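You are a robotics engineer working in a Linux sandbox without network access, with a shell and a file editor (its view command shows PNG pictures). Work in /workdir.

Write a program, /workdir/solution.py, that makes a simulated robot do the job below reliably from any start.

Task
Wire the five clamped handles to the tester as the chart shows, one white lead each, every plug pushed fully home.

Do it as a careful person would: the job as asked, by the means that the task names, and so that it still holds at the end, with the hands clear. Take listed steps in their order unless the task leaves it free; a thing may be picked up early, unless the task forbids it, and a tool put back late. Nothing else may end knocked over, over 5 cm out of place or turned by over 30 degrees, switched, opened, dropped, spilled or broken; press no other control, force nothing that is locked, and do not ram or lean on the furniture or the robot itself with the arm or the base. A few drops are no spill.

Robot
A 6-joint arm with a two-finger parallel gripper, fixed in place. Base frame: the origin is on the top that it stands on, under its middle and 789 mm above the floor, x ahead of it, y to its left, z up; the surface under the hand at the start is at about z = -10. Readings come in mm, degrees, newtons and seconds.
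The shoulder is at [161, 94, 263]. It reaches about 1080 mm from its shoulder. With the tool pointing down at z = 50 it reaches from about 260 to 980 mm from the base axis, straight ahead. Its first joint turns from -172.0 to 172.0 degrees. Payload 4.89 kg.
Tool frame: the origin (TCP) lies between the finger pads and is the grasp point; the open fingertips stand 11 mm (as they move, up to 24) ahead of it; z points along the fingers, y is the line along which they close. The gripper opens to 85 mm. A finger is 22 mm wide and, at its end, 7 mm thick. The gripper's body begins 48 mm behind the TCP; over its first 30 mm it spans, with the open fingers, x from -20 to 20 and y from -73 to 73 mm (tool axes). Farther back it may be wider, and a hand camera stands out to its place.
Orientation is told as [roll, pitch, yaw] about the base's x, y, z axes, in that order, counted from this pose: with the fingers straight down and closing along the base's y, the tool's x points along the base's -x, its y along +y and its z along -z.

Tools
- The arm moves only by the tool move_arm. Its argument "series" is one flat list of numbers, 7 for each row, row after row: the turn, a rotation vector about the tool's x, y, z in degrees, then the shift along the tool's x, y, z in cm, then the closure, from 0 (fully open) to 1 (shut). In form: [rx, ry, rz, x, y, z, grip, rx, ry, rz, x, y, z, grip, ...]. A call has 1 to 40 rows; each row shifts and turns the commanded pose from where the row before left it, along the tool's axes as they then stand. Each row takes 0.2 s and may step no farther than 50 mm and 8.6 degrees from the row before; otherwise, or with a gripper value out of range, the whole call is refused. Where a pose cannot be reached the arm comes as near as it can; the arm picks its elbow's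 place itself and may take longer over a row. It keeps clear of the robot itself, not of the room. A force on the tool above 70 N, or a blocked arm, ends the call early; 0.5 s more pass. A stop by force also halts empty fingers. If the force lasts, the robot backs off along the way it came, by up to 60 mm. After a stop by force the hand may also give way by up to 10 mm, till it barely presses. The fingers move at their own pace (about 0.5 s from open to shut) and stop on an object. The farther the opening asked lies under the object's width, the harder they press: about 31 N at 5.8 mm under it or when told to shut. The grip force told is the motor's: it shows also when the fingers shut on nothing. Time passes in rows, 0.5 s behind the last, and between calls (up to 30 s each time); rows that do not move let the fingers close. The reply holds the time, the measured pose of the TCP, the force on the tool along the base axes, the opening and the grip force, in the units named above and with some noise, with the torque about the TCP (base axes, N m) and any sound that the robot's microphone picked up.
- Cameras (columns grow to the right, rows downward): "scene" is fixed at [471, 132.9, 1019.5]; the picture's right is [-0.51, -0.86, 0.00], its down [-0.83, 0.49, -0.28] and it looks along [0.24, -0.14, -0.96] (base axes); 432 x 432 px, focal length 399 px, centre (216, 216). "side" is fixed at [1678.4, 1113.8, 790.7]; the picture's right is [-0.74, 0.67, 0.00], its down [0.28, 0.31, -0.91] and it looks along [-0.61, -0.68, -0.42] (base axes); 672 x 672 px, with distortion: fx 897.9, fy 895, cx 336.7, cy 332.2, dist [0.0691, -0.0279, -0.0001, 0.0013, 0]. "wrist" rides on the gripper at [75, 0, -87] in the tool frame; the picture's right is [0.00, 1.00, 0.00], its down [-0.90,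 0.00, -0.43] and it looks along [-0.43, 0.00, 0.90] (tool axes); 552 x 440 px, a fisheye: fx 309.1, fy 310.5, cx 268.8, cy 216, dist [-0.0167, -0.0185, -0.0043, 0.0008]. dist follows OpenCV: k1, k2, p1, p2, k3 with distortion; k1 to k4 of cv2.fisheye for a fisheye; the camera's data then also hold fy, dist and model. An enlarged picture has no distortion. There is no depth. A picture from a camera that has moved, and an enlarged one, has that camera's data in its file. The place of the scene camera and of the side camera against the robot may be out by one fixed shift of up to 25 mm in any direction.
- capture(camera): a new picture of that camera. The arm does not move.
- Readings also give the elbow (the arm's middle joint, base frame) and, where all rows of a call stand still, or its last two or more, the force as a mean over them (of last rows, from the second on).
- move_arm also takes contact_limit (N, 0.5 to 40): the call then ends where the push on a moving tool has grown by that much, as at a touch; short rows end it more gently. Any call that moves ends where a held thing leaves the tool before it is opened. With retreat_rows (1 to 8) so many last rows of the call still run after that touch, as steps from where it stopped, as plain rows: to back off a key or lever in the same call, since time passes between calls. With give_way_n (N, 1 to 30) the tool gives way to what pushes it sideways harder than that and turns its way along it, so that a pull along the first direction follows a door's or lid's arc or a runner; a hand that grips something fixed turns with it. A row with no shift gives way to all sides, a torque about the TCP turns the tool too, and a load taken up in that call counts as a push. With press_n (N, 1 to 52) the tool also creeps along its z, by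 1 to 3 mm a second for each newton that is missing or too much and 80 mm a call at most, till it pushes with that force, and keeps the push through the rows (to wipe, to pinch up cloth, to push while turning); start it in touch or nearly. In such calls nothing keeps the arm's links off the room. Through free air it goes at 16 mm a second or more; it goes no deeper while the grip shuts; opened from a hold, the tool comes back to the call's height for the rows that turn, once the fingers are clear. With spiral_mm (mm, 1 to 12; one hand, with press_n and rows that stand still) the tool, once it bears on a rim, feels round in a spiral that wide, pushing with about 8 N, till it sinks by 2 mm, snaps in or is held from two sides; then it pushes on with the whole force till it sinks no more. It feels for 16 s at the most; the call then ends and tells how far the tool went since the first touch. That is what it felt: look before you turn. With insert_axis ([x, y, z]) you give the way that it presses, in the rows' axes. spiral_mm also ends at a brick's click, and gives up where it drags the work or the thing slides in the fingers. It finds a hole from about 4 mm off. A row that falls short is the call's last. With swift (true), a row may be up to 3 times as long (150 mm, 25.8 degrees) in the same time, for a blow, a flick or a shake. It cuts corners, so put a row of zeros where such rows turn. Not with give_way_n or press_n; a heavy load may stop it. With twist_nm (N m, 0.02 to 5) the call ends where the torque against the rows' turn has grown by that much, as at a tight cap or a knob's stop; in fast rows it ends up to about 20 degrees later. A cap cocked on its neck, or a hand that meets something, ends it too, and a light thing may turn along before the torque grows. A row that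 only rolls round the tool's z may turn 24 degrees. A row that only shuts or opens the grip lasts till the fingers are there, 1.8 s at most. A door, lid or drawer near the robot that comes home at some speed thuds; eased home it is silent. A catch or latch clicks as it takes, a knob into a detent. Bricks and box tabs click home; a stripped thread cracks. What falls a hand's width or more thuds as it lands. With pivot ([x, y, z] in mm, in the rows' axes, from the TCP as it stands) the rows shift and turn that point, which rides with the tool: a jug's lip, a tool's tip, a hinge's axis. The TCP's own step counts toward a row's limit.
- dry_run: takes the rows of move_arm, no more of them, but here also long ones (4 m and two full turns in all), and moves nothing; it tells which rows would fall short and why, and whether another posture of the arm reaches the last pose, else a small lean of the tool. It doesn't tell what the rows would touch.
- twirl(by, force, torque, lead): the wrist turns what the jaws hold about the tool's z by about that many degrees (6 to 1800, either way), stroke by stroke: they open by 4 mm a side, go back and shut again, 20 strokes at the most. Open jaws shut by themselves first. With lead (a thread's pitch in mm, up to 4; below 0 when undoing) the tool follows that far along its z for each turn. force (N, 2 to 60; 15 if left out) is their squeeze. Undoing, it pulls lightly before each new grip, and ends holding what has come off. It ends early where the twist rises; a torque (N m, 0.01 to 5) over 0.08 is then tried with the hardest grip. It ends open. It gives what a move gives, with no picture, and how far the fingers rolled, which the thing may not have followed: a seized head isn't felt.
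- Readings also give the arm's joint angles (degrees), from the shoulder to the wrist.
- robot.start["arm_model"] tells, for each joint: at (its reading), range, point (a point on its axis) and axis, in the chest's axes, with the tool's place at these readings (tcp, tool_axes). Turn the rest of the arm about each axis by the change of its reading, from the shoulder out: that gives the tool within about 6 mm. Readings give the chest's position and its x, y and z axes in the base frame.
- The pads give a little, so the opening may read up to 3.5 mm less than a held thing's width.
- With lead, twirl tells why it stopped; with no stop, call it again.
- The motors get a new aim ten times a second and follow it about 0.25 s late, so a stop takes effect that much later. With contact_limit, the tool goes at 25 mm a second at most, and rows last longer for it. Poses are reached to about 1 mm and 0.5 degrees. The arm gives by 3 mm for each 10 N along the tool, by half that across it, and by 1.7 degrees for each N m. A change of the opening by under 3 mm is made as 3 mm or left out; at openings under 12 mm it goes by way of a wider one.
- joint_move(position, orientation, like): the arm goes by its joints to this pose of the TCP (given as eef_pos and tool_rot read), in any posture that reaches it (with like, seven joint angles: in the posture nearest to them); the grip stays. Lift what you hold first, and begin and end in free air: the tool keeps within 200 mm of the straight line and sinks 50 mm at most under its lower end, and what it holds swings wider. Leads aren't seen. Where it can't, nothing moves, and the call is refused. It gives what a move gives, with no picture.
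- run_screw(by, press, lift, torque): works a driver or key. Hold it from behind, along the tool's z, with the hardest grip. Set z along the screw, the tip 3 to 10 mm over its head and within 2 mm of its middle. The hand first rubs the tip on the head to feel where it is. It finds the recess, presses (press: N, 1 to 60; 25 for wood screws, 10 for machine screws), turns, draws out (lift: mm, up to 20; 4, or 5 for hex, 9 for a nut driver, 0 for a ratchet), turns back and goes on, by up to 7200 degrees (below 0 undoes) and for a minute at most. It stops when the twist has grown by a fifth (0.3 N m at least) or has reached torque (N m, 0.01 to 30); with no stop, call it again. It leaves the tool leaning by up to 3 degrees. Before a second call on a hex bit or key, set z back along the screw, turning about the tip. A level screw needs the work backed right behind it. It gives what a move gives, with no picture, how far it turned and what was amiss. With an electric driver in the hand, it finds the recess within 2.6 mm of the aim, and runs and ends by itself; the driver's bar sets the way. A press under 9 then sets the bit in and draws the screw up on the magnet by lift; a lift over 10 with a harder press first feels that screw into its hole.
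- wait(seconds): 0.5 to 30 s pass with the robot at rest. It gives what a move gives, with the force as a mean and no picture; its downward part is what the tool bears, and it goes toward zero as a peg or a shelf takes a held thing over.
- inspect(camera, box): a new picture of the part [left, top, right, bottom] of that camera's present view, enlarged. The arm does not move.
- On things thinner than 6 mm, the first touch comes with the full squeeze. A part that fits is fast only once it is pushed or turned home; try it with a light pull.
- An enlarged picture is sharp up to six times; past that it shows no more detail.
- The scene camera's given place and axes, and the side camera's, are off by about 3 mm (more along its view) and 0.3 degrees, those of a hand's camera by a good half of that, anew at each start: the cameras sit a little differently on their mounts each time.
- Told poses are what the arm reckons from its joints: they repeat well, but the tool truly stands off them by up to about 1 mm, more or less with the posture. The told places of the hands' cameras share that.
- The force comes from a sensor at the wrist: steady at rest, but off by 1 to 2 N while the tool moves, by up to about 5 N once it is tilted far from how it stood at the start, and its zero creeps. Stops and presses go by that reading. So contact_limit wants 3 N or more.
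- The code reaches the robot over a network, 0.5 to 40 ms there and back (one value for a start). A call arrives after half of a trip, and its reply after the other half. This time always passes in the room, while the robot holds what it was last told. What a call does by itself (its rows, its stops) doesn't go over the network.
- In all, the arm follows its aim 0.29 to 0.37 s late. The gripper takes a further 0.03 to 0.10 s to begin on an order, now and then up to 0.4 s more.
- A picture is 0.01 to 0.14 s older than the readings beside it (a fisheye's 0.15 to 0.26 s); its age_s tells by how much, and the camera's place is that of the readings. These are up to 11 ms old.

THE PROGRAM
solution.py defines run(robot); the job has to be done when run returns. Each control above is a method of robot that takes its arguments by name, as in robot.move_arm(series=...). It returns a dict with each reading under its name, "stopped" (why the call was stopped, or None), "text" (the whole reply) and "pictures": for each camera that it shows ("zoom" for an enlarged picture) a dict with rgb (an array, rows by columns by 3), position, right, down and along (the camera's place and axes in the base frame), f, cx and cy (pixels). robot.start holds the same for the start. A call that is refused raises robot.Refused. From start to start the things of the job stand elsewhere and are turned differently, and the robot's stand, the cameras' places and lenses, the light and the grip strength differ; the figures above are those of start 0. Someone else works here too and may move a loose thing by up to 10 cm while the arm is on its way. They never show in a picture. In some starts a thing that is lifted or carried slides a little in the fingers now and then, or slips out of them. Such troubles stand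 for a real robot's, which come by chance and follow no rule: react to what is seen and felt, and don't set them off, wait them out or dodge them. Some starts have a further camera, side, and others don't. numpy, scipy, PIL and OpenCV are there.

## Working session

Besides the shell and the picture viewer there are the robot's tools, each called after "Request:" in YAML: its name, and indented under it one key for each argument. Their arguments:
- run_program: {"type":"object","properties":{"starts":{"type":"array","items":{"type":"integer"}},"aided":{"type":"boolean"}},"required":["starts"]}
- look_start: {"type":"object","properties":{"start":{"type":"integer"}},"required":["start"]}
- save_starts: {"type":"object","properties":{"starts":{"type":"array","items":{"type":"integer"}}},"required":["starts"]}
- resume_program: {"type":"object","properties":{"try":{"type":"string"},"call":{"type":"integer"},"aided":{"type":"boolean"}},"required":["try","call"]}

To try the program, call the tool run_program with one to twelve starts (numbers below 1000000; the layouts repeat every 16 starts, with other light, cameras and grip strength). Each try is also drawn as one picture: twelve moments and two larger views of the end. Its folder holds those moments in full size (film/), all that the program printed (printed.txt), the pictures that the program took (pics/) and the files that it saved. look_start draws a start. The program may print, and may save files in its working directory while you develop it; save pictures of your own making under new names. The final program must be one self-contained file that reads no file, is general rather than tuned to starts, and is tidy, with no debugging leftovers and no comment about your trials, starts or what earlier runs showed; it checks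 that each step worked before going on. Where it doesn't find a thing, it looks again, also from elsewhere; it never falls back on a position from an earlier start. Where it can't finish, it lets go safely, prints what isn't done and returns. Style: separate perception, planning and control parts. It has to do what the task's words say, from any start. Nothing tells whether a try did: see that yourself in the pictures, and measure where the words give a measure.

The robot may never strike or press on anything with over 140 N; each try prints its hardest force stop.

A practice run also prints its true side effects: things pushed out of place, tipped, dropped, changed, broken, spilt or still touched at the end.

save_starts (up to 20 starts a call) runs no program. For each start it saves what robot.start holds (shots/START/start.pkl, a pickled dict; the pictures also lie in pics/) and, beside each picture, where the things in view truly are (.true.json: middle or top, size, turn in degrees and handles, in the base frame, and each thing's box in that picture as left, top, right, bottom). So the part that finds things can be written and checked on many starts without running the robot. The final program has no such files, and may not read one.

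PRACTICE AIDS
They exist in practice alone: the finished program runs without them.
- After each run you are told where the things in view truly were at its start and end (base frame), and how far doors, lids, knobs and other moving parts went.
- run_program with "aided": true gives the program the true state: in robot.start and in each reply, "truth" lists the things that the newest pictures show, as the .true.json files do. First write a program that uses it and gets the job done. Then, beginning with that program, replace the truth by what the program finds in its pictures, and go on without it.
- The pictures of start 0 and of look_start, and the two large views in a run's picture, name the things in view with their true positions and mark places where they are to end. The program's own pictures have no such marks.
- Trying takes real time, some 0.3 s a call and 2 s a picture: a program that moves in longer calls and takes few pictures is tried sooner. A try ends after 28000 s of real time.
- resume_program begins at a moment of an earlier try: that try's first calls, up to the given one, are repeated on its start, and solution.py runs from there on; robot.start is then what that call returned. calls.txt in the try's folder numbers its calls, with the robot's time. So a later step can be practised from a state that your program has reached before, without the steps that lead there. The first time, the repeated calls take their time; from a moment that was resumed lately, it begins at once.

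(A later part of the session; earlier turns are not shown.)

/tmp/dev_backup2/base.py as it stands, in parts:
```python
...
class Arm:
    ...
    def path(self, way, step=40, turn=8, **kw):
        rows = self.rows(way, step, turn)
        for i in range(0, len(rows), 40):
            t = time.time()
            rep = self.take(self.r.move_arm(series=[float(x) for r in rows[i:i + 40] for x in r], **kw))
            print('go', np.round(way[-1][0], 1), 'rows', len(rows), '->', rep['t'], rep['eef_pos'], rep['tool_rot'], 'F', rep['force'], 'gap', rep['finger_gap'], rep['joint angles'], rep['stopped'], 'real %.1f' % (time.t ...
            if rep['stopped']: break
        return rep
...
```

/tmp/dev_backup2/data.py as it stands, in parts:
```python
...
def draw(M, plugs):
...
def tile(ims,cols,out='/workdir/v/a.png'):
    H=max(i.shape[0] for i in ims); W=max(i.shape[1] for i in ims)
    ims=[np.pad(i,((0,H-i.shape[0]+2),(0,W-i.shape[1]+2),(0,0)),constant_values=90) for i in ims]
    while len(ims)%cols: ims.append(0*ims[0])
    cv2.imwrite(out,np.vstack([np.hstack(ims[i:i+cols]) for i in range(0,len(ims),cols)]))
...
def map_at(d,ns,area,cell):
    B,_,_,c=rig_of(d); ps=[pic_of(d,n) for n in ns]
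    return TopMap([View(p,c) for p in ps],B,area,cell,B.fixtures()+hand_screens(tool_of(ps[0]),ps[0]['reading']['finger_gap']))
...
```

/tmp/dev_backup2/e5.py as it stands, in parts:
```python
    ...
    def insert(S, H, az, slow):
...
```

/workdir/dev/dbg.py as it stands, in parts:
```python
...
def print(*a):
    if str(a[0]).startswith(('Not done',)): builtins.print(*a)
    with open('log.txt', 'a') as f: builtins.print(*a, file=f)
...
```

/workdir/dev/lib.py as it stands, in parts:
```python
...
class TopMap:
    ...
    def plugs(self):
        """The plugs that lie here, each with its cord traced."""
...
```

```bash
cd /workdir && cat dev/p3_top.py dev/p5_plan.py
```

```text
# ---- leads on the top ----------------------------------------------------------------

# A plug's own frame lies in the middle of its body, with x along the pin.
PLUG_WIDTH = 12.0
BODY_END = 12.0
PIN_END = 21.0
PIN_WIDTH = 5.5
CORD_WIDTH = 4.0
LIFT = 0.21             # how far a lying plug's middle rises with each degree of tilt


def plug_pattern():
    """Points round a lying plug, weighted up where it is white and down where it is not."""
    fields = [((-10, -5, 0, 5, 10), (0, 4.3), 1.0),                 # body
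              ((-10, -5, 0, 5, 10), (8.5,), -0.5),                  # beside it
              ((-19, -16, 16, 19), (6,), -0.4)]                     # off its shoulders
    return np.array([(x, side * y, weight / (2 * len(xs) * len(ys)))
                     for xs, ys, weight in fields for x in xs for y in ys for side in (-1, 1)])


@dataclass(eq=False)
class Plug(Pose):
    """A plug as if it lay flat on the top."""
    cord: np.ndarray = None     # as far as it is in sight
    partner: "Plug" = None      # the plug at the cord's other end
    tilt: float = 0.0           # how steeply its pin rises

    def cord_length(self):
        return norm(np.diff(self.cord, axis=0)).sum()

    def resting(self):
        """Its true pose."""
        return Pose(self.p + LIFT * abs(self.tilt) * UP, self.R @ turn([0, 1, 0], -self.tilt))

    def note_tilt(self, tilt, eye):
        """A tilted plug stands higher, and so nearer to the eye than it seemed."""
        ahead, _, height = self.local(eye)
        self.p, self.tilt = self.world([LIFT * abs(tilt) * ahead / height, 0, 0]), tilt


class TopMap:
    """How white each cell of a part of the top is, from 0 to 1, as seen from one place."""

    def __init__(self, views, bench, area, cell, screens):
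        self.eye, self.cell = views[0].pose.p, cell
        self.frame = bench.shifted(bench.R @ [*area[0], PLUG_WIDTH / 2])
        x, y = np.meshgrid(*(np.arange(0, side, cell) for side in np.subtract(area[1], area[0])))
        self.points = self.frame.world(np.stack([x, y, 0 * x], axis=-1))
        red, shown = np.zeros(x.shape, np.float32), np.zeros(x.shape, bool)
        for view in views:
            inside = view.shows(self.points, 1)
            red[inside] = view.colours(self.points)[inside, 0]
            shown |= inside
        hidden = np.any([box.hides(self.eye, self.points[::2, ::2], 1.5) for box in screens], axis=0)
        self.seen = shown & ~hidden.repeat(2, 0).repeat(2, 1)[:x.shape[0], :x.shape[1]]
        red = cv2.GaussianBlur(red, (0, 0), 0.6)
        red[~self.seen] = np.median(red[self.seen]) if self.seen.any() else 0
        ground = ndimage.grey_opening(red, int(34 / cell))
        peak = ndimage.maximum_filter(red, int(9 / cell))
        self.bright = (red - ground) * self.seen
        self.white = np.clip(1.25 * self.bright / np.maximum(peak - ground, 50 + ground / 2), 0, 1)

    def sample(self, image, points):
        cells = np.moveaxis(self.frame.local(points)[..., 1::-1], -1, 0) / self.cell
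        return ndimage.map_coordinates(image, cells, output=float, order=1)

    def whiteness(self, points):
        return self.sample(self.white, points)

    def matches(self, places, angles, pattern):
        """A pattern's score at each place under each angle."""
        offsets = (pattern[:, :1] * heading(angles)[:, None]
                   + pattern[:, 1:2] * heading(angles + 90)[:, None])
        return self.whiteness(places[:, None, None] + offsets) @ pattern[:, 2]

    def plugs(self):
        """The plugs that lie here, each with its cord traced."""
        thickness = ndimage.distance_transform_edt(self.white > 0.5) * self.cell
        skip = int(np.ceil(0.9 / self.cell))
        places = self.points[::skip, ::skip][thickness[::skip, ::skip] > 4.8][:4000]
        angles, plugs = np.arange(0, 180, 10), []
        scores = self.matches(places, angles, plug_pattern())
        while scores.size and scores.max() > 0.55:
            i, j = np.unravel_index(scores.argmax(), scores.shape)
            plugs.append(self.facing(self.fit_body(places[i], angles[j])))
            local = np.abs(plugs[-1].local(places))
            scores[(local[:, 0] < 22) & (local[:, 1] < 9.5)] = 0
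        for plug in plugs:
            plug.cord, plug.partner = self.trace(plug, [p for p in plugs if p is not plug])
        return plugs

    def fit_body(self, place, angle):
        """Centres a rough find between the edges of the plug's body."""
        reach = np.arange(-2.0, 3.6, 0.25)

        def shift(starts, way, half):
            lines = [self.whiteness(starts[:, None] + side * (half + reach)[:, None] * way)
                     for side in (1, -1)]
            ahead, behind = (0.25 * np.minimum.accumulate(line, axis=1).sum(1) for line in lines)
            usual = np.median([ahead, behind])
            return np.where(ahead + behind < 2 * usual + 0.8, (ahead - behind) / 2,
                            np.where(ahead < behind, ahead - usual, usual - behind))

        stations = np.linspace(-8.5, 8.5, 12)
        for _ in range(4):
            along, across = heading(angle), heading(angle + 90)
            slope, aside = np.polyfit(stations, shift(place + np.outer(stations, along), across,
                                                      PLUG_WIDTH / 2), 1)
            ahead = shift(place + np.outer([-4.8, -4.4, 4.4, 4.8], across), along, BODY_END).mean()
            place, angle = place + aside * across + ahead * along, angle + np.degrees(slope)
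        return Plug(place, turn(UP, angle))

    def facing(self, body):
        """Turns a fitted body the right way round: the pin is duller and thinner than the
        strain relief, and nothing goes on from it."""
        def more_behind(image, neutral, xs, ys):
            ends = body.world([[(way * x, y, 0) for x in xs for y in ys] for way in (-1, 1)])
            values = self.sample(image, ends) + neutral * (1 - self.sample(self.seen, ends))
            return np.mean(values[0] - values[1])

        full = self.sample(self.bright, body.world([(x, 0, 0) for x in range(-8, 9)])).mean()
        relief = more_behind(self.bright, 0.72 * full, range(15, 21), range(-3, 4)) / max(full, 1)
        cord = more_behind(self.white, 0.6, range(23, 28), (-1, 0, 1))
        return body if relief + 0.35 * cord > 0 else Plug(body.p, body.R @ turn(UP, 180))

    def trace(self, plug, others):
        """Follows a plug's cord, straight over crossings, to another plug or out of sight."""
        step, bends = 3.0, np.arange(-21, 22, 3.0)
        ahead = np.arange(1, 6)
        path = [plug.world([-PIN_END, 0, 0])]
        angle = np.degrees(np.arctan2(-plug.R[1, 0], -plug.R[0, 0]))
        for _ in range(140):
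            angles = angle + bends[:, None, None] + bends[:, None] * (ahead - 1)
            arcs = path[-1] + step * np.cumsum(heading(angles), axis=-2)
            white = np.mean([self.whiteness(arcs + aside * heading(angles + 90))
                             for aside in (-1.2, 0, 1.2)], axis=0)
            score = (np.minimum.accumulate(white, axis=-1).mean(-1)
                     - 0.0005 * bends[:, None] ** 2 - 0.0005 * bends ** 2)
            i, j = np.unravel_index(score.argmax(), score.shape)
            if white[i, j, 0] < 0.3:
                break
            path.append(arcs[i, j, 0])
            angle += bends[i]
            for other in others:
                if (norm(other.world([-PIN_END + 2, 0, 0]) - path[-1]) < 4
                        and other.R[:, 0] @ heading(angle) > 0.5):
                    return np.array(path), other
        return np.array(path), None


# ---- a plug from close by ------------------------------------------------------------

def face_on(view, plug, xs, ys, z):
    """The picture resampled on a grid in the plug's frame: rows are y, columns are x."""
    x, y = np.meshgrid(xs, ys)
    return view.colours(plug.world(np.stack([x, y, z + 0 * x], axis=-1))).astype(np.float32)


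def nose_up(view, plug):
    """How steeply a lying plug's pin rises, told by how its body widens towards the camera along
    the longest stretch where its edges are clean; 0 if there is none."""
    xs, ys = np.arange(-8, 8.1, 0.25), np.arange(4, 10, 0.04)
    widths = 0
    for side in (-1, 1):
        red = face_on(view, plug, xs, side * ys, 4.0)[..., 0]
        widths += ys[ndimage.gaussian_filter(np.sqrt(red), (2.5, 1), order=(1, 0)).argmin(0)]
    ahead, _, height = plug.local(view.pose.p) - 4.0 * UP
    for first, last in ((-8, 8), (-8, 5), (-5, 8), (-8, 2), (-5, 5), (-2, 8)):
        part = (first <= xs) & (xs <= last)
        slope, middle = np.polyfit(xs[part], widths[part], 1)
        if np.std((widths - slope * xs)[part]) < 0.004 * (last - first) and abs(ahead) < height:
            return float(np.degrees(np.arctan2(slope * height, middle + slope * ahead)))
    return 0.0


def plug_advance(view, plug):
    """How far a plug that faces the camera stands ahead of this pose along its pin, found by
    its outline; and how plain that outline is, from 0 to 1."""
    cell = 0.1
    xs, ys = np.arange(-26, 32, cell), np.arange(-10, 10, cell)
    image = face_on(view, plug, xs, ys, 4.0)
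    d_x, d_y = (ndimage.gaussian_filter(image, (1.2, 1.2, 0), order=order)
                for order in ((0, 1, 0), (1, 0, 0)))
    corner = [(10 + 2 * c, 4 + 2 * s, c, s) for c, s, _ in heading(np.arange(0, 81, 10))]
    outline = corner + [(-x, y, -c, s) for x, y, c, s in corner[2:]]
    outline += [(BODY_END, y, 1, 0) for y in np.arange(0.5, 4, 0.5)]
    outline += [(x, 2.65, 0, 1) for x in np.arange(13, 18)]
    x, y, c, s = np.array(outline + [(x, -y, c, -s) for x, y, c, s in outline]).T
    ahead, aside, scale = (grid.reshape(-1, 1) for grid in np.meshgrid(
        np.arange(-10, 10, 0.1), np.arange(-1.5, 1.6, 0.1), (0.94, 0.97, 1.0, 1.03)))
    at = (np.rint((scale * y + aside - ys[0]) / cell).astype(int),
          np.rint((scale * x + ahead - xs[0]) / cell).astype(int))
    across = norm(d_x[at] * c[:, None] + d_y[at] * s[:, None])
    along = norm(d_y[at] * c[:, None] - d_x[at] * s[:, None])
    scores = (np.maximum(across - along, 0) / (across + 3)).mean(1)
    return float(ahead[scores.argmax(), 0]), float(scores.max())


def gap_over_port(view, port, plug):
    """How far a plug's body stands off the dark ring round its port, told by how much dark shows
    under it; 0 if that is out of sight."""
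    towards = unit(level(view.pose.p - port))
    upright = Pose(level(plug.p - port) + port, axes_from(towards, -UP))
    cell, ys = 0.1, np.arange(-4, 4.1, 0.5)
    image = face_on(view, upright, np.arange(-8, 9, cell), ys, 4.0).mean(-1)
    darkest, usual = np.percentile(image, [1, 50])
    dark = ndimage.binary_closing(image < min(0.65 * darkest + 0.35 * usual, 0.7 * usual),
                                  np.ones((1, 7)))
    depth, _, distance = upright.local(view.pose.p)
    widths = np.array([cell * np.sum(ndimage.label(row)[0] == 1) for row in dark])
    gaps = widths + (np.sqrt(PORT_RING ** 2 - ys ** 2) - 4.4) * depth / distance
    return max(float(np.percentile(gaps, 75)), 0.0)


class Workspace:
    """Knows what the arm must keep clear of, and finds ways through it."""

    def __init__(self, kinematics, bench):
        self.kinematics, self.bench = kinematics, bench
        self.fixtures = bench.fixtures()
        self.plugs = []
        self.cords = np.zeros((0, 3))

    def distance(self, points):
        """How far points are from the fixed things."""
        return np.min([box.distance(points) for box in self.fixtures + self.plugs], axis=0)

    def add_lead(self, port, handle):
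        """Notes a wired lead: its plugs with the stiff ends of its cord, and its likely arch."""
        self.plugs += [Box(Pose(socket, self.bench.R), (-5, -5, 0), (5, 5, 58))
                       for socket in (port, handle)]
        share = np.linspace(0, 1, 9)[:, None]
        arch = np.linspace(port, handle, 9) + (30 + 320 * share * (1 - share)) * UP
        self.cords = np.vstack([self.cords, arch])

    def cord_space(self):
        if not len(self.cords):
            return []
        cords = self.bench.local(self.cords)
        return [Box(self.bench, cords.min(0) - 30, cords.max(0) + 30)]

    def room(self, poses, opening):
        """For each pose: the room to spare from fixed things, from the robot itself and from
        the joints' ends (under 0: not allowed), and the room from plugged-in cords."""
        places, axes = np.array([q.p for q in poses]), np.array([q.R for q in poses])
        joints, wrist, links = self.kinematics.solve(places, axes)
        low, high = self.kinematics.limits.T
        play = np.minimum(joints - np.maximum(low + 4, [-180, -90, 16, -90, 20, -180]),
                          np.minimum(high - 4, [180, 120, 153, 240, 158, 180]) - joints)
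        hand = np.tile(hand_balls(opening), (len(poses), 1, 1))
        hand[..., :3] = places[:, None] + hand[..., :3] @ axes.transpose(0, 2, 1)
        arm = np.concatenate([wrist, links[:, :17]], axis=1)

        def apart(a, b):
            return (norm(a[:, :, None, :3] - b[:, None, :, :3])
                    - a[:, :, None, 3] - b[:, None, :, 3]).min((1, 2))

        fixed = np.min([3 * play.min(1), apart(hand, links) - 15,
                        apart(wrist[:, :5], links[:, 8:]) - 25,
                        (self.distance(hand[..., :3]) - 1.15 * hand[..., 3]).min(1),
                        (self.distance(arm[..., :3]) - arm[..., 3]).min(1) - 8], axis=0)
        if not len(self.cords):
            return fixed, np.full(len(poses), 500.0)
        cords = np.pad(self.cords, ((0, 0), (0, 1)))[None]
        return fixed, apart(np.concatenate([hand, wrist, links[:, :5]], axis=1), cords)

    def sweep(self, stations, step):
        """Rows through the stations' places. The fingers' direction changes evenly between
        stations, and so does the last joint, which therefore never runs into its ends."""
        def rolls(poses):
            return self.kinematics.solve(np.array([q.p for q in poses]),
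                                         np.array([q.R for q in poses]))[0][:, 5]

        rows = []
        for a, b in zip(stations, stations[1:]):
            first, last = rolls([a, b])
            count = int(max(norm(b.p - a.p) / step, norm(a.turn_to(b)) / 8)) + 1
            while True:
                shares = np.arange(1, count + 1) / count
                leg = [Pose(a.p + s * (b.p - a.p),
                            axes_from((1 - s) * a.R[:, 2] + s * b.R[:, 2], [1, 0, 0]))
                       for s in shares]
                wanted = first + shares * (last - first)
                leg = [Pose(q.p, q.R @ turn(UP, miss)) for q, miss in zip(leg, wanted - rolls(leg))]
                widest = max(norm(q.turn_to(r)) for q, r in zip([a] + leg, leg))
                if widest < 8.4 or count > 150:
                    break
                count = int(count * widest / 8.2) + 1
            rows += leg
        return rows

    def way(self, start, goal, opening, step=45.0):
        """A clear way as rows: straight if it can be, else by a rise. None if there is none."""
        ends = self.room([start, goal], opening)
        if ends[0][1] < 0:
            return None
        best, least = None, np.inf
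        heights = [None] + [self.bench.p[2] + z for z in (120, 200, 290, 350, 420)]
        for height, aside in itertools.product(heights, (0, 1, 2)):
            stations = [start, goal]
            if height is not None:
                stations[1:1] = [self.within_reach(q.shifted(UP * (height - q.p[2])), opening)
                                 for q in (start, goal) if q.p[2] < height - 5]
            if aside:
                at = 1 + (height is not None and start.p[2] < height - 5)
                leg = self.sweep(stations[at - 1:at + 1], 45.0)
                middle = leg[len(leg) // 2]
                place = self.bench.local(middle.p)
                place[:2] = np.clip(place[0], -170, 120), (place[1], 130)[aside - 1]
                stations.insert(at, Pose(self.bench.world(place), axes_from(-UP, middle.R[:, 0])))
            length = sum(norm(a.p - b.p) for a, b in zip(stations, stations[1:]))
            if length >= least:
                continue
            rows = self.sweep(stations, 20.0)
            fixed, cords = self.room(rows, opening)
            if fixed.min() < min(0, ends[0].min() - 1):
                continue
            away = np.array([[norm(q.p - end.p) for end in (start, goal)] for q in rows])
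            tight = np.minimum((ends[0] + 0.2 * away).min(1), 18) - fixed
            brush = np.minimum((ends[1] + 0.2 * away).min(1), 35) - cords
            cost = length + 40 * max(tight.max(), 0) + 25 * max(brush.max(), 0)
            if cost < least:
                best, least = stations, cost
        return best and self.sweep(best, step)

    def within_reach(self, pose, opening):
        """The pose, drawn in towards the robot as far as the arm's length demands."""
        inward = -unit(level(pose.p))
        poses = [pose.shifted(inward * by) for by in range(0, 200, 10)]
        joints = self.kinematics.solve(np.array([q.p for q in poses]),
                                       np.array([q.R for q in poses]))[0]
        return poses[int(np.argmax(joints[:, 2] > 22))]

    def viewpoints(self, points, distance, opening, start, used=()):
        """Tool poses that show the points from above, the best first: those that hide few of
        them, need little turning from the start and differ from the used poses."""
        target = points.mean(0)
        sight = turn([0, 1, 0], -CLEAR_SIGHT)[:, 2]
        poses, costs = [], []
        for tilt, side in [(0, 0), *itertools.product((12, 24, 36), range(0, 360, 45))]:
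            lean = turn(self.bench.R @ heading(side), tilt)
            for yaw in range(0, 360, 30):
                axes = lean @ turn(UP, yaw) @ self.bench.R @ TOOL_DOWN @ turn([0, 1, 0], CLEAR_SIGHT)
                poses.append(pose_with(CAMERA_MOUNT.p + distance * sight, target, axes))
                costs.append((tilt / 12) ** 2)
        fixed, cords = self.room(poses, opening)
        screens, ranked = self.fixtures + self.cord_space(), []
        for pose, cost, spare in zip(poses, costs, np.minimum(fixed, cords - 15)):
            if spare < 12:
                continue
            camera = pose.carrying(CAMERA_MOUNT)
            local = camera.local(points)
            hidden = np.any([box.hides(camera.p, points)
                             for box in screens + hand_screens(pose, opening)], axis=0)
            hidden |= np.any(np.abs(local[:, :2]) > local[:, 2:] * [1.0, 0.72], axis=1)
            alike = sum(max(0, 1 - norm(camera.p - old.world(CAMERA_MOUNT.p)) / (0.4 * distance))
                        for old in used)
            ranked.append((cost + 60 * hidden.mean() + 20 * alike + norm(start.turn_to(pose)) / 60,
                           len(ranked), pose))
        return [pose for *_, pose in sorted(ranked)]
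```

```bash
cd /workdir && cat /tmp/u1.py; echo ------; cat /tmp/u2.py; echo -----; cat dev/data.py; echo ----; cat dev/dbg.py; ls runs | tail -20; grep -n "FINGER_TIP\|def hand_balls" -A0 dev/p*.py | head
```

```text
import sys; sys.path.insert(0,'/workdir/dev')
from data import *
np.set_printoptions(precision=0,suppress=True,linewidth=200)
def space_of(d,n):
    B,ports,handles,c=rig_of(d); W=Workspace(Kinematics(pickle.load(open(d+'/start.pkl','rb'))),B)
    for p,h in list(zip(ports,handles))[:n]: W.add_lead(p,h)
    return B,W
class Free(Sighting):
    def in_the_way(s,*a): return False, False
if __name__=='__main__':
  B,W=space_of('/workdir/runs/023_start45',4); print(B.local([0,0,0]))
  q=B.carrying(Pose(np.array([-243,74,6.]),turn(UP,125))); tool=q.carrying(fingers_at(0)); R=Routes(W,tool.inverse().carrying(q))
  for x in (-290,-270,-250,-230):
    P=[R.tool(x,y,30,a) for y,a in TAIL_BERTHS]; print(x,W.room(P,12)[0], W.kinematics.solve(np.array([P[0].p]),np.array([P[0].R]))[0], R.to_lane(tool.shifted(25*UP),x,TAIL_BERTHS) is not None)
  rows=W.sweep([tool.shifted(25*UP),R.tool(-290,117,30,-140)],30); print(W.room(rows,12)[0])
  d='/workdir/runs/023_start41'; B,W=space_of(d,4); print(B.local([0,0,0]))
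  t=tool_of(pic_of(d,457)).shifted(-70*UP); print(t.R[:,2]@B.R*100, W.room([t],12))
  j,w,l=W.kinematics.solve(t.p[None],t.R[None]); print(j); print(B.local(w[0,:,:3])); print(B.local(l[0,:4,:3]))
------
import sys; sys.path.insert(0,'/tmp')
from u1 import *
d='/workdir/runs/027_start55'
for n in (0,1,2,3,4):
  B,W=space_of(d,n); M=map_at(d,[340,341],FAR_HALF,1.0)
  for s in Sighting.all_on(M):
    out=[]
    for kind in (slanted_grasps, body_grasps, thin_grasps):
        G=kind(s)
        if not G: out.append('none'); continue
        f=W.room([g.tool for g in G],OPENING)[0]; a=W.room([g.tool.shifted(30*UP) for g in G],OPENING)[0]; i=np.minimum(f,a).argmax()
        out.append('%d: %.1f %.1f at %s z%s J%s'%(len(G),f[i],a[i],B.local(G[i].tool.p),G[i].tool.R[:,2]@B.R*100,W.kinematics.solve(G[i].tool.p[None],G[i].tool.R[None])[0][0]))
    print(n,desc(B,s.plug),*out[1:],sep=' | ')
print(B.local([0,0,0]))
-----
import sys,time,os; sys.path.insert(0,'/workdir/dev')
from benches import *
def survey_of(d, fresh=False):
    f=d+'/survey2.pkl'
    if fresh or not os.path.exists(f):
        v=View(pickle.load(open(d+'/start.pkl','rb'))['pictures']['scene']); B=Bench.under(v.at_height(port_row(v),40))
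        spots=[s for g in sorted(glob.glob(d+'/s*_rig.pkl')) for s in round_spots(View(pickle.load(open(g,'rb'))))]
        pickle.dump(survey_sockets(spots,B),open(f,'wb'))
    return pickle.load(open(f,'rb'))
def tool_of(p):
    r=p['reading']; return Pose(np.array(r['eef_pos']), Rotation.from_euler('xyz',r['tool_rot'],degrees=True).as_matrix()@TOOL_DOWN)
def draw(M, plugs):
    im=cv2.cvtColor((M.white*255).astype(np.uint8),cv2.COLOR_GRAY2BGR); im[~M.seen]=(70,30,30)
    px=lambda P: np.int32(np.round(M.frame.local(P)[...,:2]/M.cell))
    for i,p in enumerate(plugs):
        c=[(0,0,255),(0,200,0),(255,100,0),(0,200,255),(255,0,255),(255,255,0)][i%6]
        cv2.polylines(im,[px(p.world([[12,6,0],[21,0,0],[12,-6,0],[-12,-6,0],[-12,6,0]]))],True,c)
        cv2.polylines(im,[px(p.cord)],False,c)
        cv2.putText(im,'%d>%s %d'%(i,plugs.index(p.partner) if p.partner else '-',3*len(p.cord)),tuple(int(a) for a in px(p.world([30,0,0]))-[20,0]),0,0.33,c)
    return im
def tile(ims,cols,out='/workdir/v/a.png'):
    H=max(i.shape[0] for i in ims); W=max(i.shape[1] for i in ims)
    ims=[np.pad(i,((0,H-i.shape[0]+2),(0,W-i.shape[1]+2),(0,0)),constant_values=90) for i in ims]
    while len(ims)%cols: ims.append(0*ims[0])
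    cv2.imwrite(out,np.vstack([np.hstack(ims[i:i+cols]) for i in range(0,len(ims),cols)]))
def rig_of(d):
    ports,handles,p,R=pickle.load(open(d+'/rig.pkl','rb')); return Bench.under(ports),ports,handles,Pose(p,R)
def pic_of(d,n): return pickle.load(open(glob.glob(d+'/s%03d_*.pkl'%n)[0],'rb'))
def map_at(d,ns,area,cell):
    B,_,_,c=rig_of(d); ps=[pic_of(d,n) for n in ns]
    return TopMap([View(p,c) for p in ps],B,area,cell,B.fixtures()+hand_screens(tool_of(ps[0]),ps[0]['reading']['finger_gap']))
def desc(B,x): return '(%s %.0f c%d%s)' % (B.local(x.p)[:2].round(1), np.degrees(np.arctan2(*(x.R[:, 0] @ B.R)[1::-1])), 3 * len(x.cord), '+' if x.partner else '')
----


# ------------------------------------------------------------------ development harness
import pickle, time, builtins, functools, sys
np.set_printoptions(precision=1, suppress=True, linewidth=200)
def print(*a):
    if str(a[0]).startswith(('Not done',)): builtins.print(*a)
    with open('log.txt', 'a') as f: builtins.print(*a, file=f)
SKIP = ('t', 'eef_pos', 'tool_rot', 'force', 'moment', 'finger_gap', 'grip_force', 'joint angles', 'elbow', 'mean force', 'stops so far', 'hardest press of base, trunk or arm so far', 'chest position', 'chest axes', "joints allow a turn about the tool's z of")
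class Spy:
    me = None; job = None
    def __init__(s, r):
        s.r = r; s.start = r.start; s.Refused = r.Refused; s.n = 0; s.last = r.start; s.t0 = time.time(); s.tag = ''; s.truth = r.start.get('truth'); Spy.me = s; s.cams = {}
        pickle.dump(r.start, open('start.pkl', 'wb'))
    def __getattr__(s, name):
        f = getattr(s.r, name)
        def g(**kw):
            rep = f(**kw); s.n += 1
            if rep.get('truth') is not None: s.truth = rep['truth']
            if name in ('inspect', 'capture'):
                pic = dict(list(rep['pictures'].values())[0]); pic['rgb'] = np.array(pic['rgb']); pic['truth'] = rep.get('truth'); pic['kw'] = kw
                pic['reading'] = {k: s.last.get(k) for k in ('eef_pos', 'tool_rot', 'finger_gap', 'joint angles', 't')}
                fr = sys._getframe(1)
                while fr.f_code.co_name in ('view_of', 'map_of', 'map_round', 'sight_near', 'close_up', 'shows_home', '<listcomp>', 'side', 'w', 'watch'): fr = fr.f_back
                s.file = 's%03d_%s_%s.pkl' % (s.n, kw['camera'], fr.f_code.co_name); pickle.dump(pic, open(s.file, 'wb'))
            elif 'eef_pos' in rep:
                s.last = rep; B = Spy.job and Spy.job.bench or ORIGIN
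                extra = [l.split('; the commanded')[0].replace('the force on the tool changed by as much as was asked', 'touch') for l in rep['text'].split('\n') if l.split(':')[0] not in SKIP]
                print('      #%d t%.1f r%.0f n%d' % (s.n, rep['t'], time.time() - s.t0, len(kw.get('series', [])) // 7), kw.get('contact_limit', ''), B.local(rep['eef_pos']), 'F', np.array(rep['force']) @ B.R, 'g', rep['finger_gap'], 'J6', rep['joint angles'][-1], *extra)
            return rep
        return g
    def plugs(s): return [t for t in s.truth or [] if t['name'] == 'white plug']
    def side(s, P, half, cam='side'):
        if cam not in s.cams:
            try: s.cams[cam] = View(s.start['pictures'].get(cam) or s.capture(camera=cam)['pictures'][cam])
            except Exception: s.cams[cam] = None
        v = s.cams[cam]
        if v is None: return
        half = min(half * v.focal[0] / norm(v.pose.p - P), v.size.min() / 2); u, w = np.clip(v.project(P), half, v.size - half)
        return s.inspect(camera=cam, box=[int(u - half), int(w - half), int(u + half), int(w + half)])
def show(x):
    B = Spy.job and Spy.job.bench or ORIGIN
    if isinstance(x, Plug): return 'P(%.0f,%.0f h%.0f c%d%s)' % (*B.local(x.p)[:2], np.degrees(np.arctan2(*(x.R[:, 0] @ B.R)[1::-1])), 0 if x.cord is None else 3 * len(x.cord), '+' if x.partner else '')
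    if isinstance(x, Grasp): return '%s(%.0f,%.0f h%.0f z%s w%d o%d c%d cost%.1f)' % ('SLANT' if x.slanted else 'move', *B.local(x.thing.p)[:2], np.degrees(np.arctan2(*(x.thing.R[:, 0] @ B.R)[1::-1])), x.tool.R[:, 2] @ B.R, x.width, x.opening, x.clearance, x.cost)
    if isinstance(x, Pose): return 'Pose(%s %.1f)' % (x.p, angle_between(x.R[:, 0], UP))
    if isinstance(x, Sighting): return show(x.plug)
    if isinstance(x, (list, tuple)): return '[%d]' % len(x) if len(x) > 12 else '(' + ' '.join(show(y) for y in x) + ')'
    if isinstance(x, (float, np.floating)): return '%.2f' % x
    if isinstance(x, (np.ndarray, int, str, bool, np.bool_, np.integer, type(None))): return str(x)
    return '.'
DEPTH = [0]
def watch(owner, name, after=None, enter=False, quiet=False):
    f = owner[name] if isinstance(owner, dict) else getattr(owner, name)
    def w(*a, **k):
        pad = ' ' * DEPTH[0]
        if enter: print(pad + '>' + name, '@%d' % Spy.me.n)
        DEPTH[0] += 1; t = time.process_time()
        try: r = f(*a, **k)
        except Setback as e:
            if not hasattr(e, 'told'): e.told = 1; print(pad + '!!SETBACK', name, '@%d' % Spy.me.n, e); overview()
            raise
        finally: DEPTH[0] -= 1
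        print(pad + ('><' if quiet else '<') + name, '@%d' % Spy.me.n, '' if r is None and after else show(r), (after and after(a, r)) or '', 'cpu%.1f' % (time.process_time() - t) if time.process_time() - t > 1 and not enter else '')
        return r
    if isinstance(owner, dict): owner[name] = w
    else: setattr(owner, name, w)
def overview(*_):
    if Spy.job and PICTURES:
        Spy.me.side(Spy.job.bench.world([0, 0, 130]), 330); Spy.me.side(Spy.job.bench.world([0, 0, 80]), 330, 'scene')
def true_plug(a, r):
    plug = a[1]; pickle.dump((plug.p, plug.R, r), open(Spy.me.file + '.arg', 'wb'))
    T = Spy.me.plugs()
    if T: t = min(T, key=lambda t: norm(plug.p - t['centre'])); return 'TRUE %s tilt %s' % (plug.local(t['centre']), t.get('tilt'))
def keep(a, r):
    c = a[0].camera.correction; pickle.dump((r[1], r[2], c.p, c.R), open('rig.pkl', 'wb'))
    return '%s %s' % (r[0].bench.local(r[2])[:, 0], c.p)
PICTURES = True
for n in ('nose_up', 'plug_advance'): watch(globals(), n, true_plug)
watch(globals(), 'next_lead')
watch(globals(), 'gap_over_port', lambda a, r: pickle.dump((a[1], a[2].p, a[2].R, r), open(Spy.me.file + '.gap', 'wb')))
watch(Surveyor, 'survey', keep)
for n in ('look_over', 'find_free_end'): watch(Job, n)
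for n in ('pick', 'put_down', 'find_socket', 'regrip', 'unplug', 'let_go'): watch(Hand, n, quiet=True)
watch(Hand, 'close_on', lambda a, r: show(a[1]) + ' ' + show(a[0].held))
watch(Hand, 'push_home', lambda a, r: 'seated %d tip %s' % (a[0].arm.seated, -a[0].arm.pose.carrying(a[0].held).shifted(-PIN_END * UP).local(a[1])))
watch(Job, 'lay_out', lambda a, r: 'x%.0f side %d tail %s' % (a[1], a[2], a[0].bench.local(a[0].tail)[:2]), True)
for n in ('wire', 'connect_port', 'connect_handle', 'pick_loose_lead'): watch(Job, n, enter=True, quiet=True)
watch(Hand, 'plug_in', overview, True, quiet=True)
watch(Job, 'withdraw', overview)
_init = Job.__init__
def init(self, *a): Spy.job = self; _init(self, *a)
Job.__init__ = init
_run = run
def run(robot): _run(Spy(robot))
022_start36
023_start40
023_start41
023_start42
023_start43
023_start44
023_start45
023_start46
023_start47
024_start44
025_start44
026_start44
027_start48
027_start49
027_start50
027_start51
027_start52
027_start53
027_start54
027_start55
dev/p4_kin.py:5:FINGER_TIP = 23.5
--
dev/p4_kin.py:10:def hand_balls(opening):
--
dev/p4_kin.py:25:    parts = [((-12, half, -20), (12, half + 8, FINGER_TIP)),
--
dev/p5b_grasp.py:33:    corners = np.array([(x, y * (opening / 2 + 7), FINGER_TIP) for x in (-11, 11) for y in (-1, 1)])
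dev/p5b_grasp.py:34:    grip = np.array([-11 * np.clip(pitch / SLANT, -1, 1), 0.0, FINGER_TIP])
--
dev/p5b_grasp.py:102:                front = plug.resting().local(tool.world([11, 0, FINGER_TIP]))[0]
```

```bash
cd /workdir && cat dev/p4_kin.py | sed -n 1,91p; sed -n 1,60p dev/p2_rig.py
```

```text
# ======================================================================================
# Planning
# ======================================================================================

FINGER_TIP = 23.5
CAMERA_MOUNT = Pose(np.array([75.0, 0.0, -87.0]), axes_from([-0.4294, 0, 0.9031], [0, 1, 0]))
CLEAR_SIGHT = 7.0       # the middle of the camera's free view leans so far towards the fingers


def hand_balls(opening):
    """Balls (x, y, z, radius; tool axes) that cover the hand, but for the fingers' ends."""
    half = opening / 2
    back = np.interp(opening, [25, 55, 85], [0, 3, 12])
    pairs = [(x, half + 6, z - back, 8) for x in (-5, 5) for z in (4, -8)]
    pairs += [(0, half + 8, -26 - back, 16), (0, half + 22, -34 - back, 14),
              (0, half / 2 + 38, -53 - back, 15), (0, half / 4 + 52, -73 - back, 15)]
    middle = [(0, 0, -76, 28), (0, 0, -102, 40), (0, 0, -130, 42), (0, 0, -160, 42),
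              (0, 0, -190, 44), (-40, 0, -106, 25), (82, 0, -103, 20), (55, 0, -120, 14)]
    return np.array(pairs + [(x, -y, z, r) for x, y, z, r in pairs] + middle, float)


def hand_screens(tool, opening):
    """Boxes round what the hand's camera sees of the hand itself."""
    half = opening / 2
    parts = [((-12, half, -20), (12, half + 8, FINGER_TIP)),
             ((-20, half, -80), (20, half + 20, -12)), ((-20, half, -80), (20, 73, -30)),
             ((-20, 0, -80), (20, half, -48))]
    return [Box(tool, low, high) for low, high in parts] + [
        Box(tool, (low[0], -high[1], low[2]), (high[0], -low[1], high[2])) for low, high in parts]


def looking(eye, target, down):
    """The tool's pose that aims its camera from the eye at the target."""
    along = unit(target - eye)
    return Pose(eye, axes_from(along, np.cross(down, along))).carrying(CAMERA_MOUNT.inverse())


class Kinematics:
    """The arm's geometry, in the elbow-up posture that it starts in."""

    def __init__(self, reading):
        model = reading["arm_model"]
        point, axis = np.array(model["point"]), np.array(model["axis"])
        self.root = point[0] + reading["chest position"]
        sides = (point - point[0]) @ axis[1]
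        flat = point - np.outer(sides, axis[1])
        self.upper_side, self.fore_side, self.wrist_side = sides[[1, 3, 6]]
        self.upper, self.fore = norm(flat[3] - flat[1]), norm(flat[4] - flat[3])
        self.neck = abs((point[6] - point[5]) @ axis[5])
        self.hand = abs((model["tcp"] - point[5]) @ axis[6])
        self.limits = np.delete(np.array(model["range"]), 2, axis=0)

    def solve(self, places, axes):
        """For many tool poses: joint angles, and balls round the wrist and the long links."""
        x_tool, y_tool, z_tool = axes.transpose(2, 0, 1)
        wrist = places - self.hand * z_tool
        x, y, _ = (wrist - self.root).T
        swing = np.arctan2(y, x) - np.arcsin(np.minimum(self.wrist_side / np.hypot(x, y), 1))
        out = np.column_stack([np.cos(swing), np.sin(swing), 0 * swing])
        left = np.column_stack([-np.sin(swing), np.cos(swing), 0 * swing])
        pitch = np.arctan2(-(z_tool * out).sum(1), -z_tool[:, 2])
        neck = out * np.cos(pitch)[:, None] - np.outer(np.sin(pitch), UP)
        corner = wrist - self.neck * neck
        far, high = ((corner - self.root) * out).sum(1), corner[:, 2] - self.root[2]
        bend = np.arccos(np.clip((far ** 2 + high ** 2 - self.upper ** 2 - self.fore ** 2)
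                                 / (2 * self.upper * self.fore), -1, 1))
        lift = np.arctan2(far, high) - np.arctan2(self.fore * np.sin(bend),
                                                  self.upper + self.fore * np.cos(bend))
        joints = np.degrees(np.column_stack([
            swing, lift, bend, lift + bend - pitch,
            np.arccos(np.clip((z_tool * left).sum(1), -1, 1)),
            np.arctan2((y_tool * neck).sum(1), -(x_tool * neck).sum(1))]))
        elbow = self.root + self.upper * (out * np.sin(lift)[:, None] + np.outer(np.cos(lift), UP))
        fore_end = corner - (self.wrist_side - self.fore_side) * left
        shoulder = self.root + self.upper_side * left

        def chain(*links):
            return np.concatenate([
                np.pad(np.linspace(a, b, count, axis=1), ((0, 0), (0, 0), (0, 1)),
                       constant_values=radius) for a, b, count, radius in links], axis=1)

        wrist_balls = chain((wrist + 25 * z_tool, wrist - 25 * z_tool, 2, 46),
                            (wrist - 40 * neck, corner - 25 * neck, 3, 46),
                            (corner - 45 * left, fore_end - 25 * left, 4, 46))
        link_balls = chain((fore_end + 60 * unit(elbow - fore_end), elbow, 8, 46),
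                           (shoulder, elbow + self.upper_side * left, 9, 56),
                           (self.root + 0 * left, shoulder + 15 * left, 4, 70),
                           (self.root + 0 * left, self.root + 0 * left - 140 * UP, 3, 76))
        return joints, wrist_balls, link_balls


# ---- the rig -------------------------------------------------------------------------

PORT_HEIGHT = 50.0
PORT_RING = 10.0        # the radius of the dark ring round a port
HANDLE_HEIGHT = 182.0


class Bench(Pose):
    """Bench coordinates: the origin is on the top under the middle port, x runs along the
    ports away from the robot, y from the handles towards the bench's front edge."""

    @classmethod
    def under(cls, ports):
        middle = np.mean(ports, axis=0)
        along = unit(level(ports[0] - ports[-1]))
        return cls(middle - PORT_HEIGHT * UP, axes_from(UP, along * np.sign(along @ middle)))

    def chart(self):
        """The chart's frame: the middle of its lower edge, with y out of its face."""
        return self.carrying(Pose(np.array([-303.0, -115.0, 25.0]), turn([1, 0, 0], 12)))

    def fixtures(self):
        """What is fixed round the tester."""
        return [Box(self, (-900, -900, -60), (440, 170, 0)),         # top
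                Box(self, (-155, -22, 0), (155, 52, 50)),            # tester
                Box(self, (-173, -4, 0), (173, 34, 6)),              # its flanges
                Box(self, (-155, -126, 0), (155, -78, 47)),          # clamp
                Box(self, (-173, -134, 0), (173, -68, 6)),           # its flanges
                Box(self, (-136, -118, 0), (136, -86, 181)),         # handles
                Box(self.chart(), (-127, -8, -25), (127, 2, 254)),
                Box(self, (-232, -150, 0), (-200, -88, 6)),          # the chart's feet
                Box(self, (-406, -150, 0), (-374, -88, 6)),
                Box(self, (-900, -500, 0), (440, -150, 18)),         # conveyor
                Box(self, (300, -177, 0), (335, -148, 45)),          # its light barrier
                Box(self, (370, -500, 0), (440, -150, 60)),          # its end stop
                Box(self, (-690, -260, 0), (-590, -150, 1500)),      # mast beside the robot
                Box(ORIGIN, (-155, -320, 50), (155, 132, 95)),       # robot's plate
                Box(ORIGIN, (-110, -110, 0), (110, 110, 50))]        # and its foot

    def wired_places(self):
        """Where the plugs stand that are plugged in, and the gap that their cords span."""
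        rows = [Box(self, (-130, y - 8, z), (130, y + 8, z + 30))
                for y, z in ((0, PORT_HEIGHT), (-102, HANDLE_HEIGHT))]
        return rows + [Box(self, (-150, -78, 0), (150, -22, PLUG_WIDTH))]


@dataclass
class Survey:
    """The sockets, each row from left to right as read from the front, the handles' colours
    and the correction of the hand camera's mounting."""
    ports: np.ndarray
    handles: np.ndarray
    colours: np.ndarray
    correction: Pose


def survey_sockets(spots, bench):
    """Fits a Survey to the spots of several views; None if they do not settle it."""
    sightings = []
    for groups in (match_spots([s for s in spots if s.on_white], 9.0, bench.p[2] + PORT_HEIGHT),
```

```bash
cd /workdir && python3 /tmp/u2.py 2>&1 | cut -c1-260 | tail -12; ls runs/027_start55/s34[01]*; grep -v '^ *#' runs/027_start50/log.txt | grep -n "SETBACK" -B6 -A3 | cut -c1-200 | head -60
```

```text
0 | ([398.  16.] 118 c399) | none | 216: -39.9 -25.9 at [ 376. -147.   26.] z[ 50.   1. -87.] J[-14.  79.  36. 144.  81. 165.]
0 | ([378.   7.] 105 c219) | none | 144: -6.1 11.1 at [ 357. -104.   26.] z[ 33.  38. -87.] J[-17.  81.  27. 121.  62. 115.]
1 | ([398.  16.] 118 c399) | none | 216: -39.9 -25.9 at [ 376. -147.   26.] z[ 50.   1. -87.] J[-14.  79.  36. 144.  81. 165.]
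1 | ([378.   7.] 105 c219) | none | 144: -6.1 11.1 at [ 357. -104.   26.] z[ 33.  38. -87.] J[-17.  81.  27. 121.  62. 115.]
2 | ([398.  16.] 118 c399) | none | 216: -39.9 -25.9 at [ 376. -147.   26.] z[ 50.   1. -87.] J[-14.  79.  36. 144.  81. 165.]
2 | ([378.   7.] 105 c219) | none | 144: -6.1 11.1 at [ 357. -104.   26.] z[ 33.  38. -87.] J[-17.  81.  27. 121.  62. 115.]
3 | ([398.  16.] 118 c399) | none | 216: -39.9 -25.9 at [ 376. -147.   26.] z[ 50.   1. -87.] J[-14.  79.  36. 144.  81. 165.]
3 | ([378.   7.] 105 c219) | none | 144: -6.1 8.6 at [ 357. -104.   26.] z[ 33.  38. -87.] J[-17.  81.  27. 121.  62. 115.]
4 | ([398.  16.] 118 c399) | none | 216: -39.9 -25.9 at [ 376. -147.   26.] z[ 50.   1. -87.] J[-14.  79.  36. 144.  81. 165.]
4 | ([378.   7.] 105 c219) | none | 144: -6.1 8.6 at [ 357. -104.   26.] z[ 33.  38. -87.] J[-17.  81.  27. 121.  62. 115.]
[-667.  -34.    9.]
runs/027_start55/s340_wrist_look_over.pkl
runs/027_start55/s341_wrist_look_over.pkl
211-Port 4 is wired.
212->wire @408
213- >pick_loose_lead @408
214-  <look_over @411 (P(344,3 h126 c147) P(364,25 h75 c165))  
215-  <next_lead @411 P(344,3 h126 c147)  
216-   <nose_up @414 0.00 TRUE [-1.3 -0.9  1.1] tilt 85 
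217:   !!SETBACK close_on @420 the fingers did not close on the lead alone
218-Trying again: the fingers did not close on the lead alone.
219- ><let_go @424 None  
220- >pick_loose_lead @424
221-  <look_over @427 (P(343,2 h125 c147) P(364,25 h74 c165))  
222-  <next_lead @427 P(364,25 h74 c165)  
223-   <nose_up @430 -5.28 TRUE [-0.7 -0.8  0.1] tilt 90 
224:  !!SETBACK pick @430 there is no room to grasp the lead
225-Trying again: there is no room to grasp the lead.
226- ><let_go @434 None  
227- >pick_loose_lead @434
228-  <look_over @437 (P(364,27 h74 c168) P(343,5 h125 c150))  
229-  <next_lead @437 P(343,5 h125 c150)  
230-   <nose_up @440 0.00 TRUE [-0.2 -1.   1.1] tilt 85 
231:   !!SETBACK close_on @446 the fingers did not close on the lead alone
232-Trying again: the fingers did not close on the lead alone.
233- ><let_go @450 None  
234- >pick_loose_lead @450
235-  <look_over @453 (P(365,27 h74 c168) P(343,5 h125 c150))  
236-  <next_lead @453 P(365,27 h74 c168)  
237-   <nose_up @456 -9.22 TRUE [-0.8 -1.2  0.1] tilt 90 
238:  !!SETBACK pick @456 there is no room to grasp the lead
239-Trying again: there is no room to grasp the lead.
240- ><let_go @460 None  
241- >pick_loose_lead @460
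```

```bash
cd /workdir && cat > /tmp/v1.py <<'E'
import sys; sys.path.insert(0,'/tmp')
from u1 import *
import re
# all first far maps of runs 023/027 and later ones
ims=[]
for d in sorted(glob.glob('/workdir/runs/027_start5[05]')):
    L=open(d+'/log.txt').read()
    for m in re.finditer(r'>pick_loose_lead @(\d+)\n(?:.*\n)*?.*<look_over @(\d+)',L):
        n=int(m.group(2))
        try: M=map_at(d,[n-1,n],((150,-150),(434,180)),0.6)
        except Exception as e: print(d,n,e); continue
        P=M.plugs()
        if P:
            im=draw(M,P); cv2.putText(im,'%s %d'%(d[-2:],n),(5,15),0,0.5,(0,255,255)); ims.append(im)
tile(ims[:12],4)
E
python3 /tmp/v1.py
```

```text
(no output)
```

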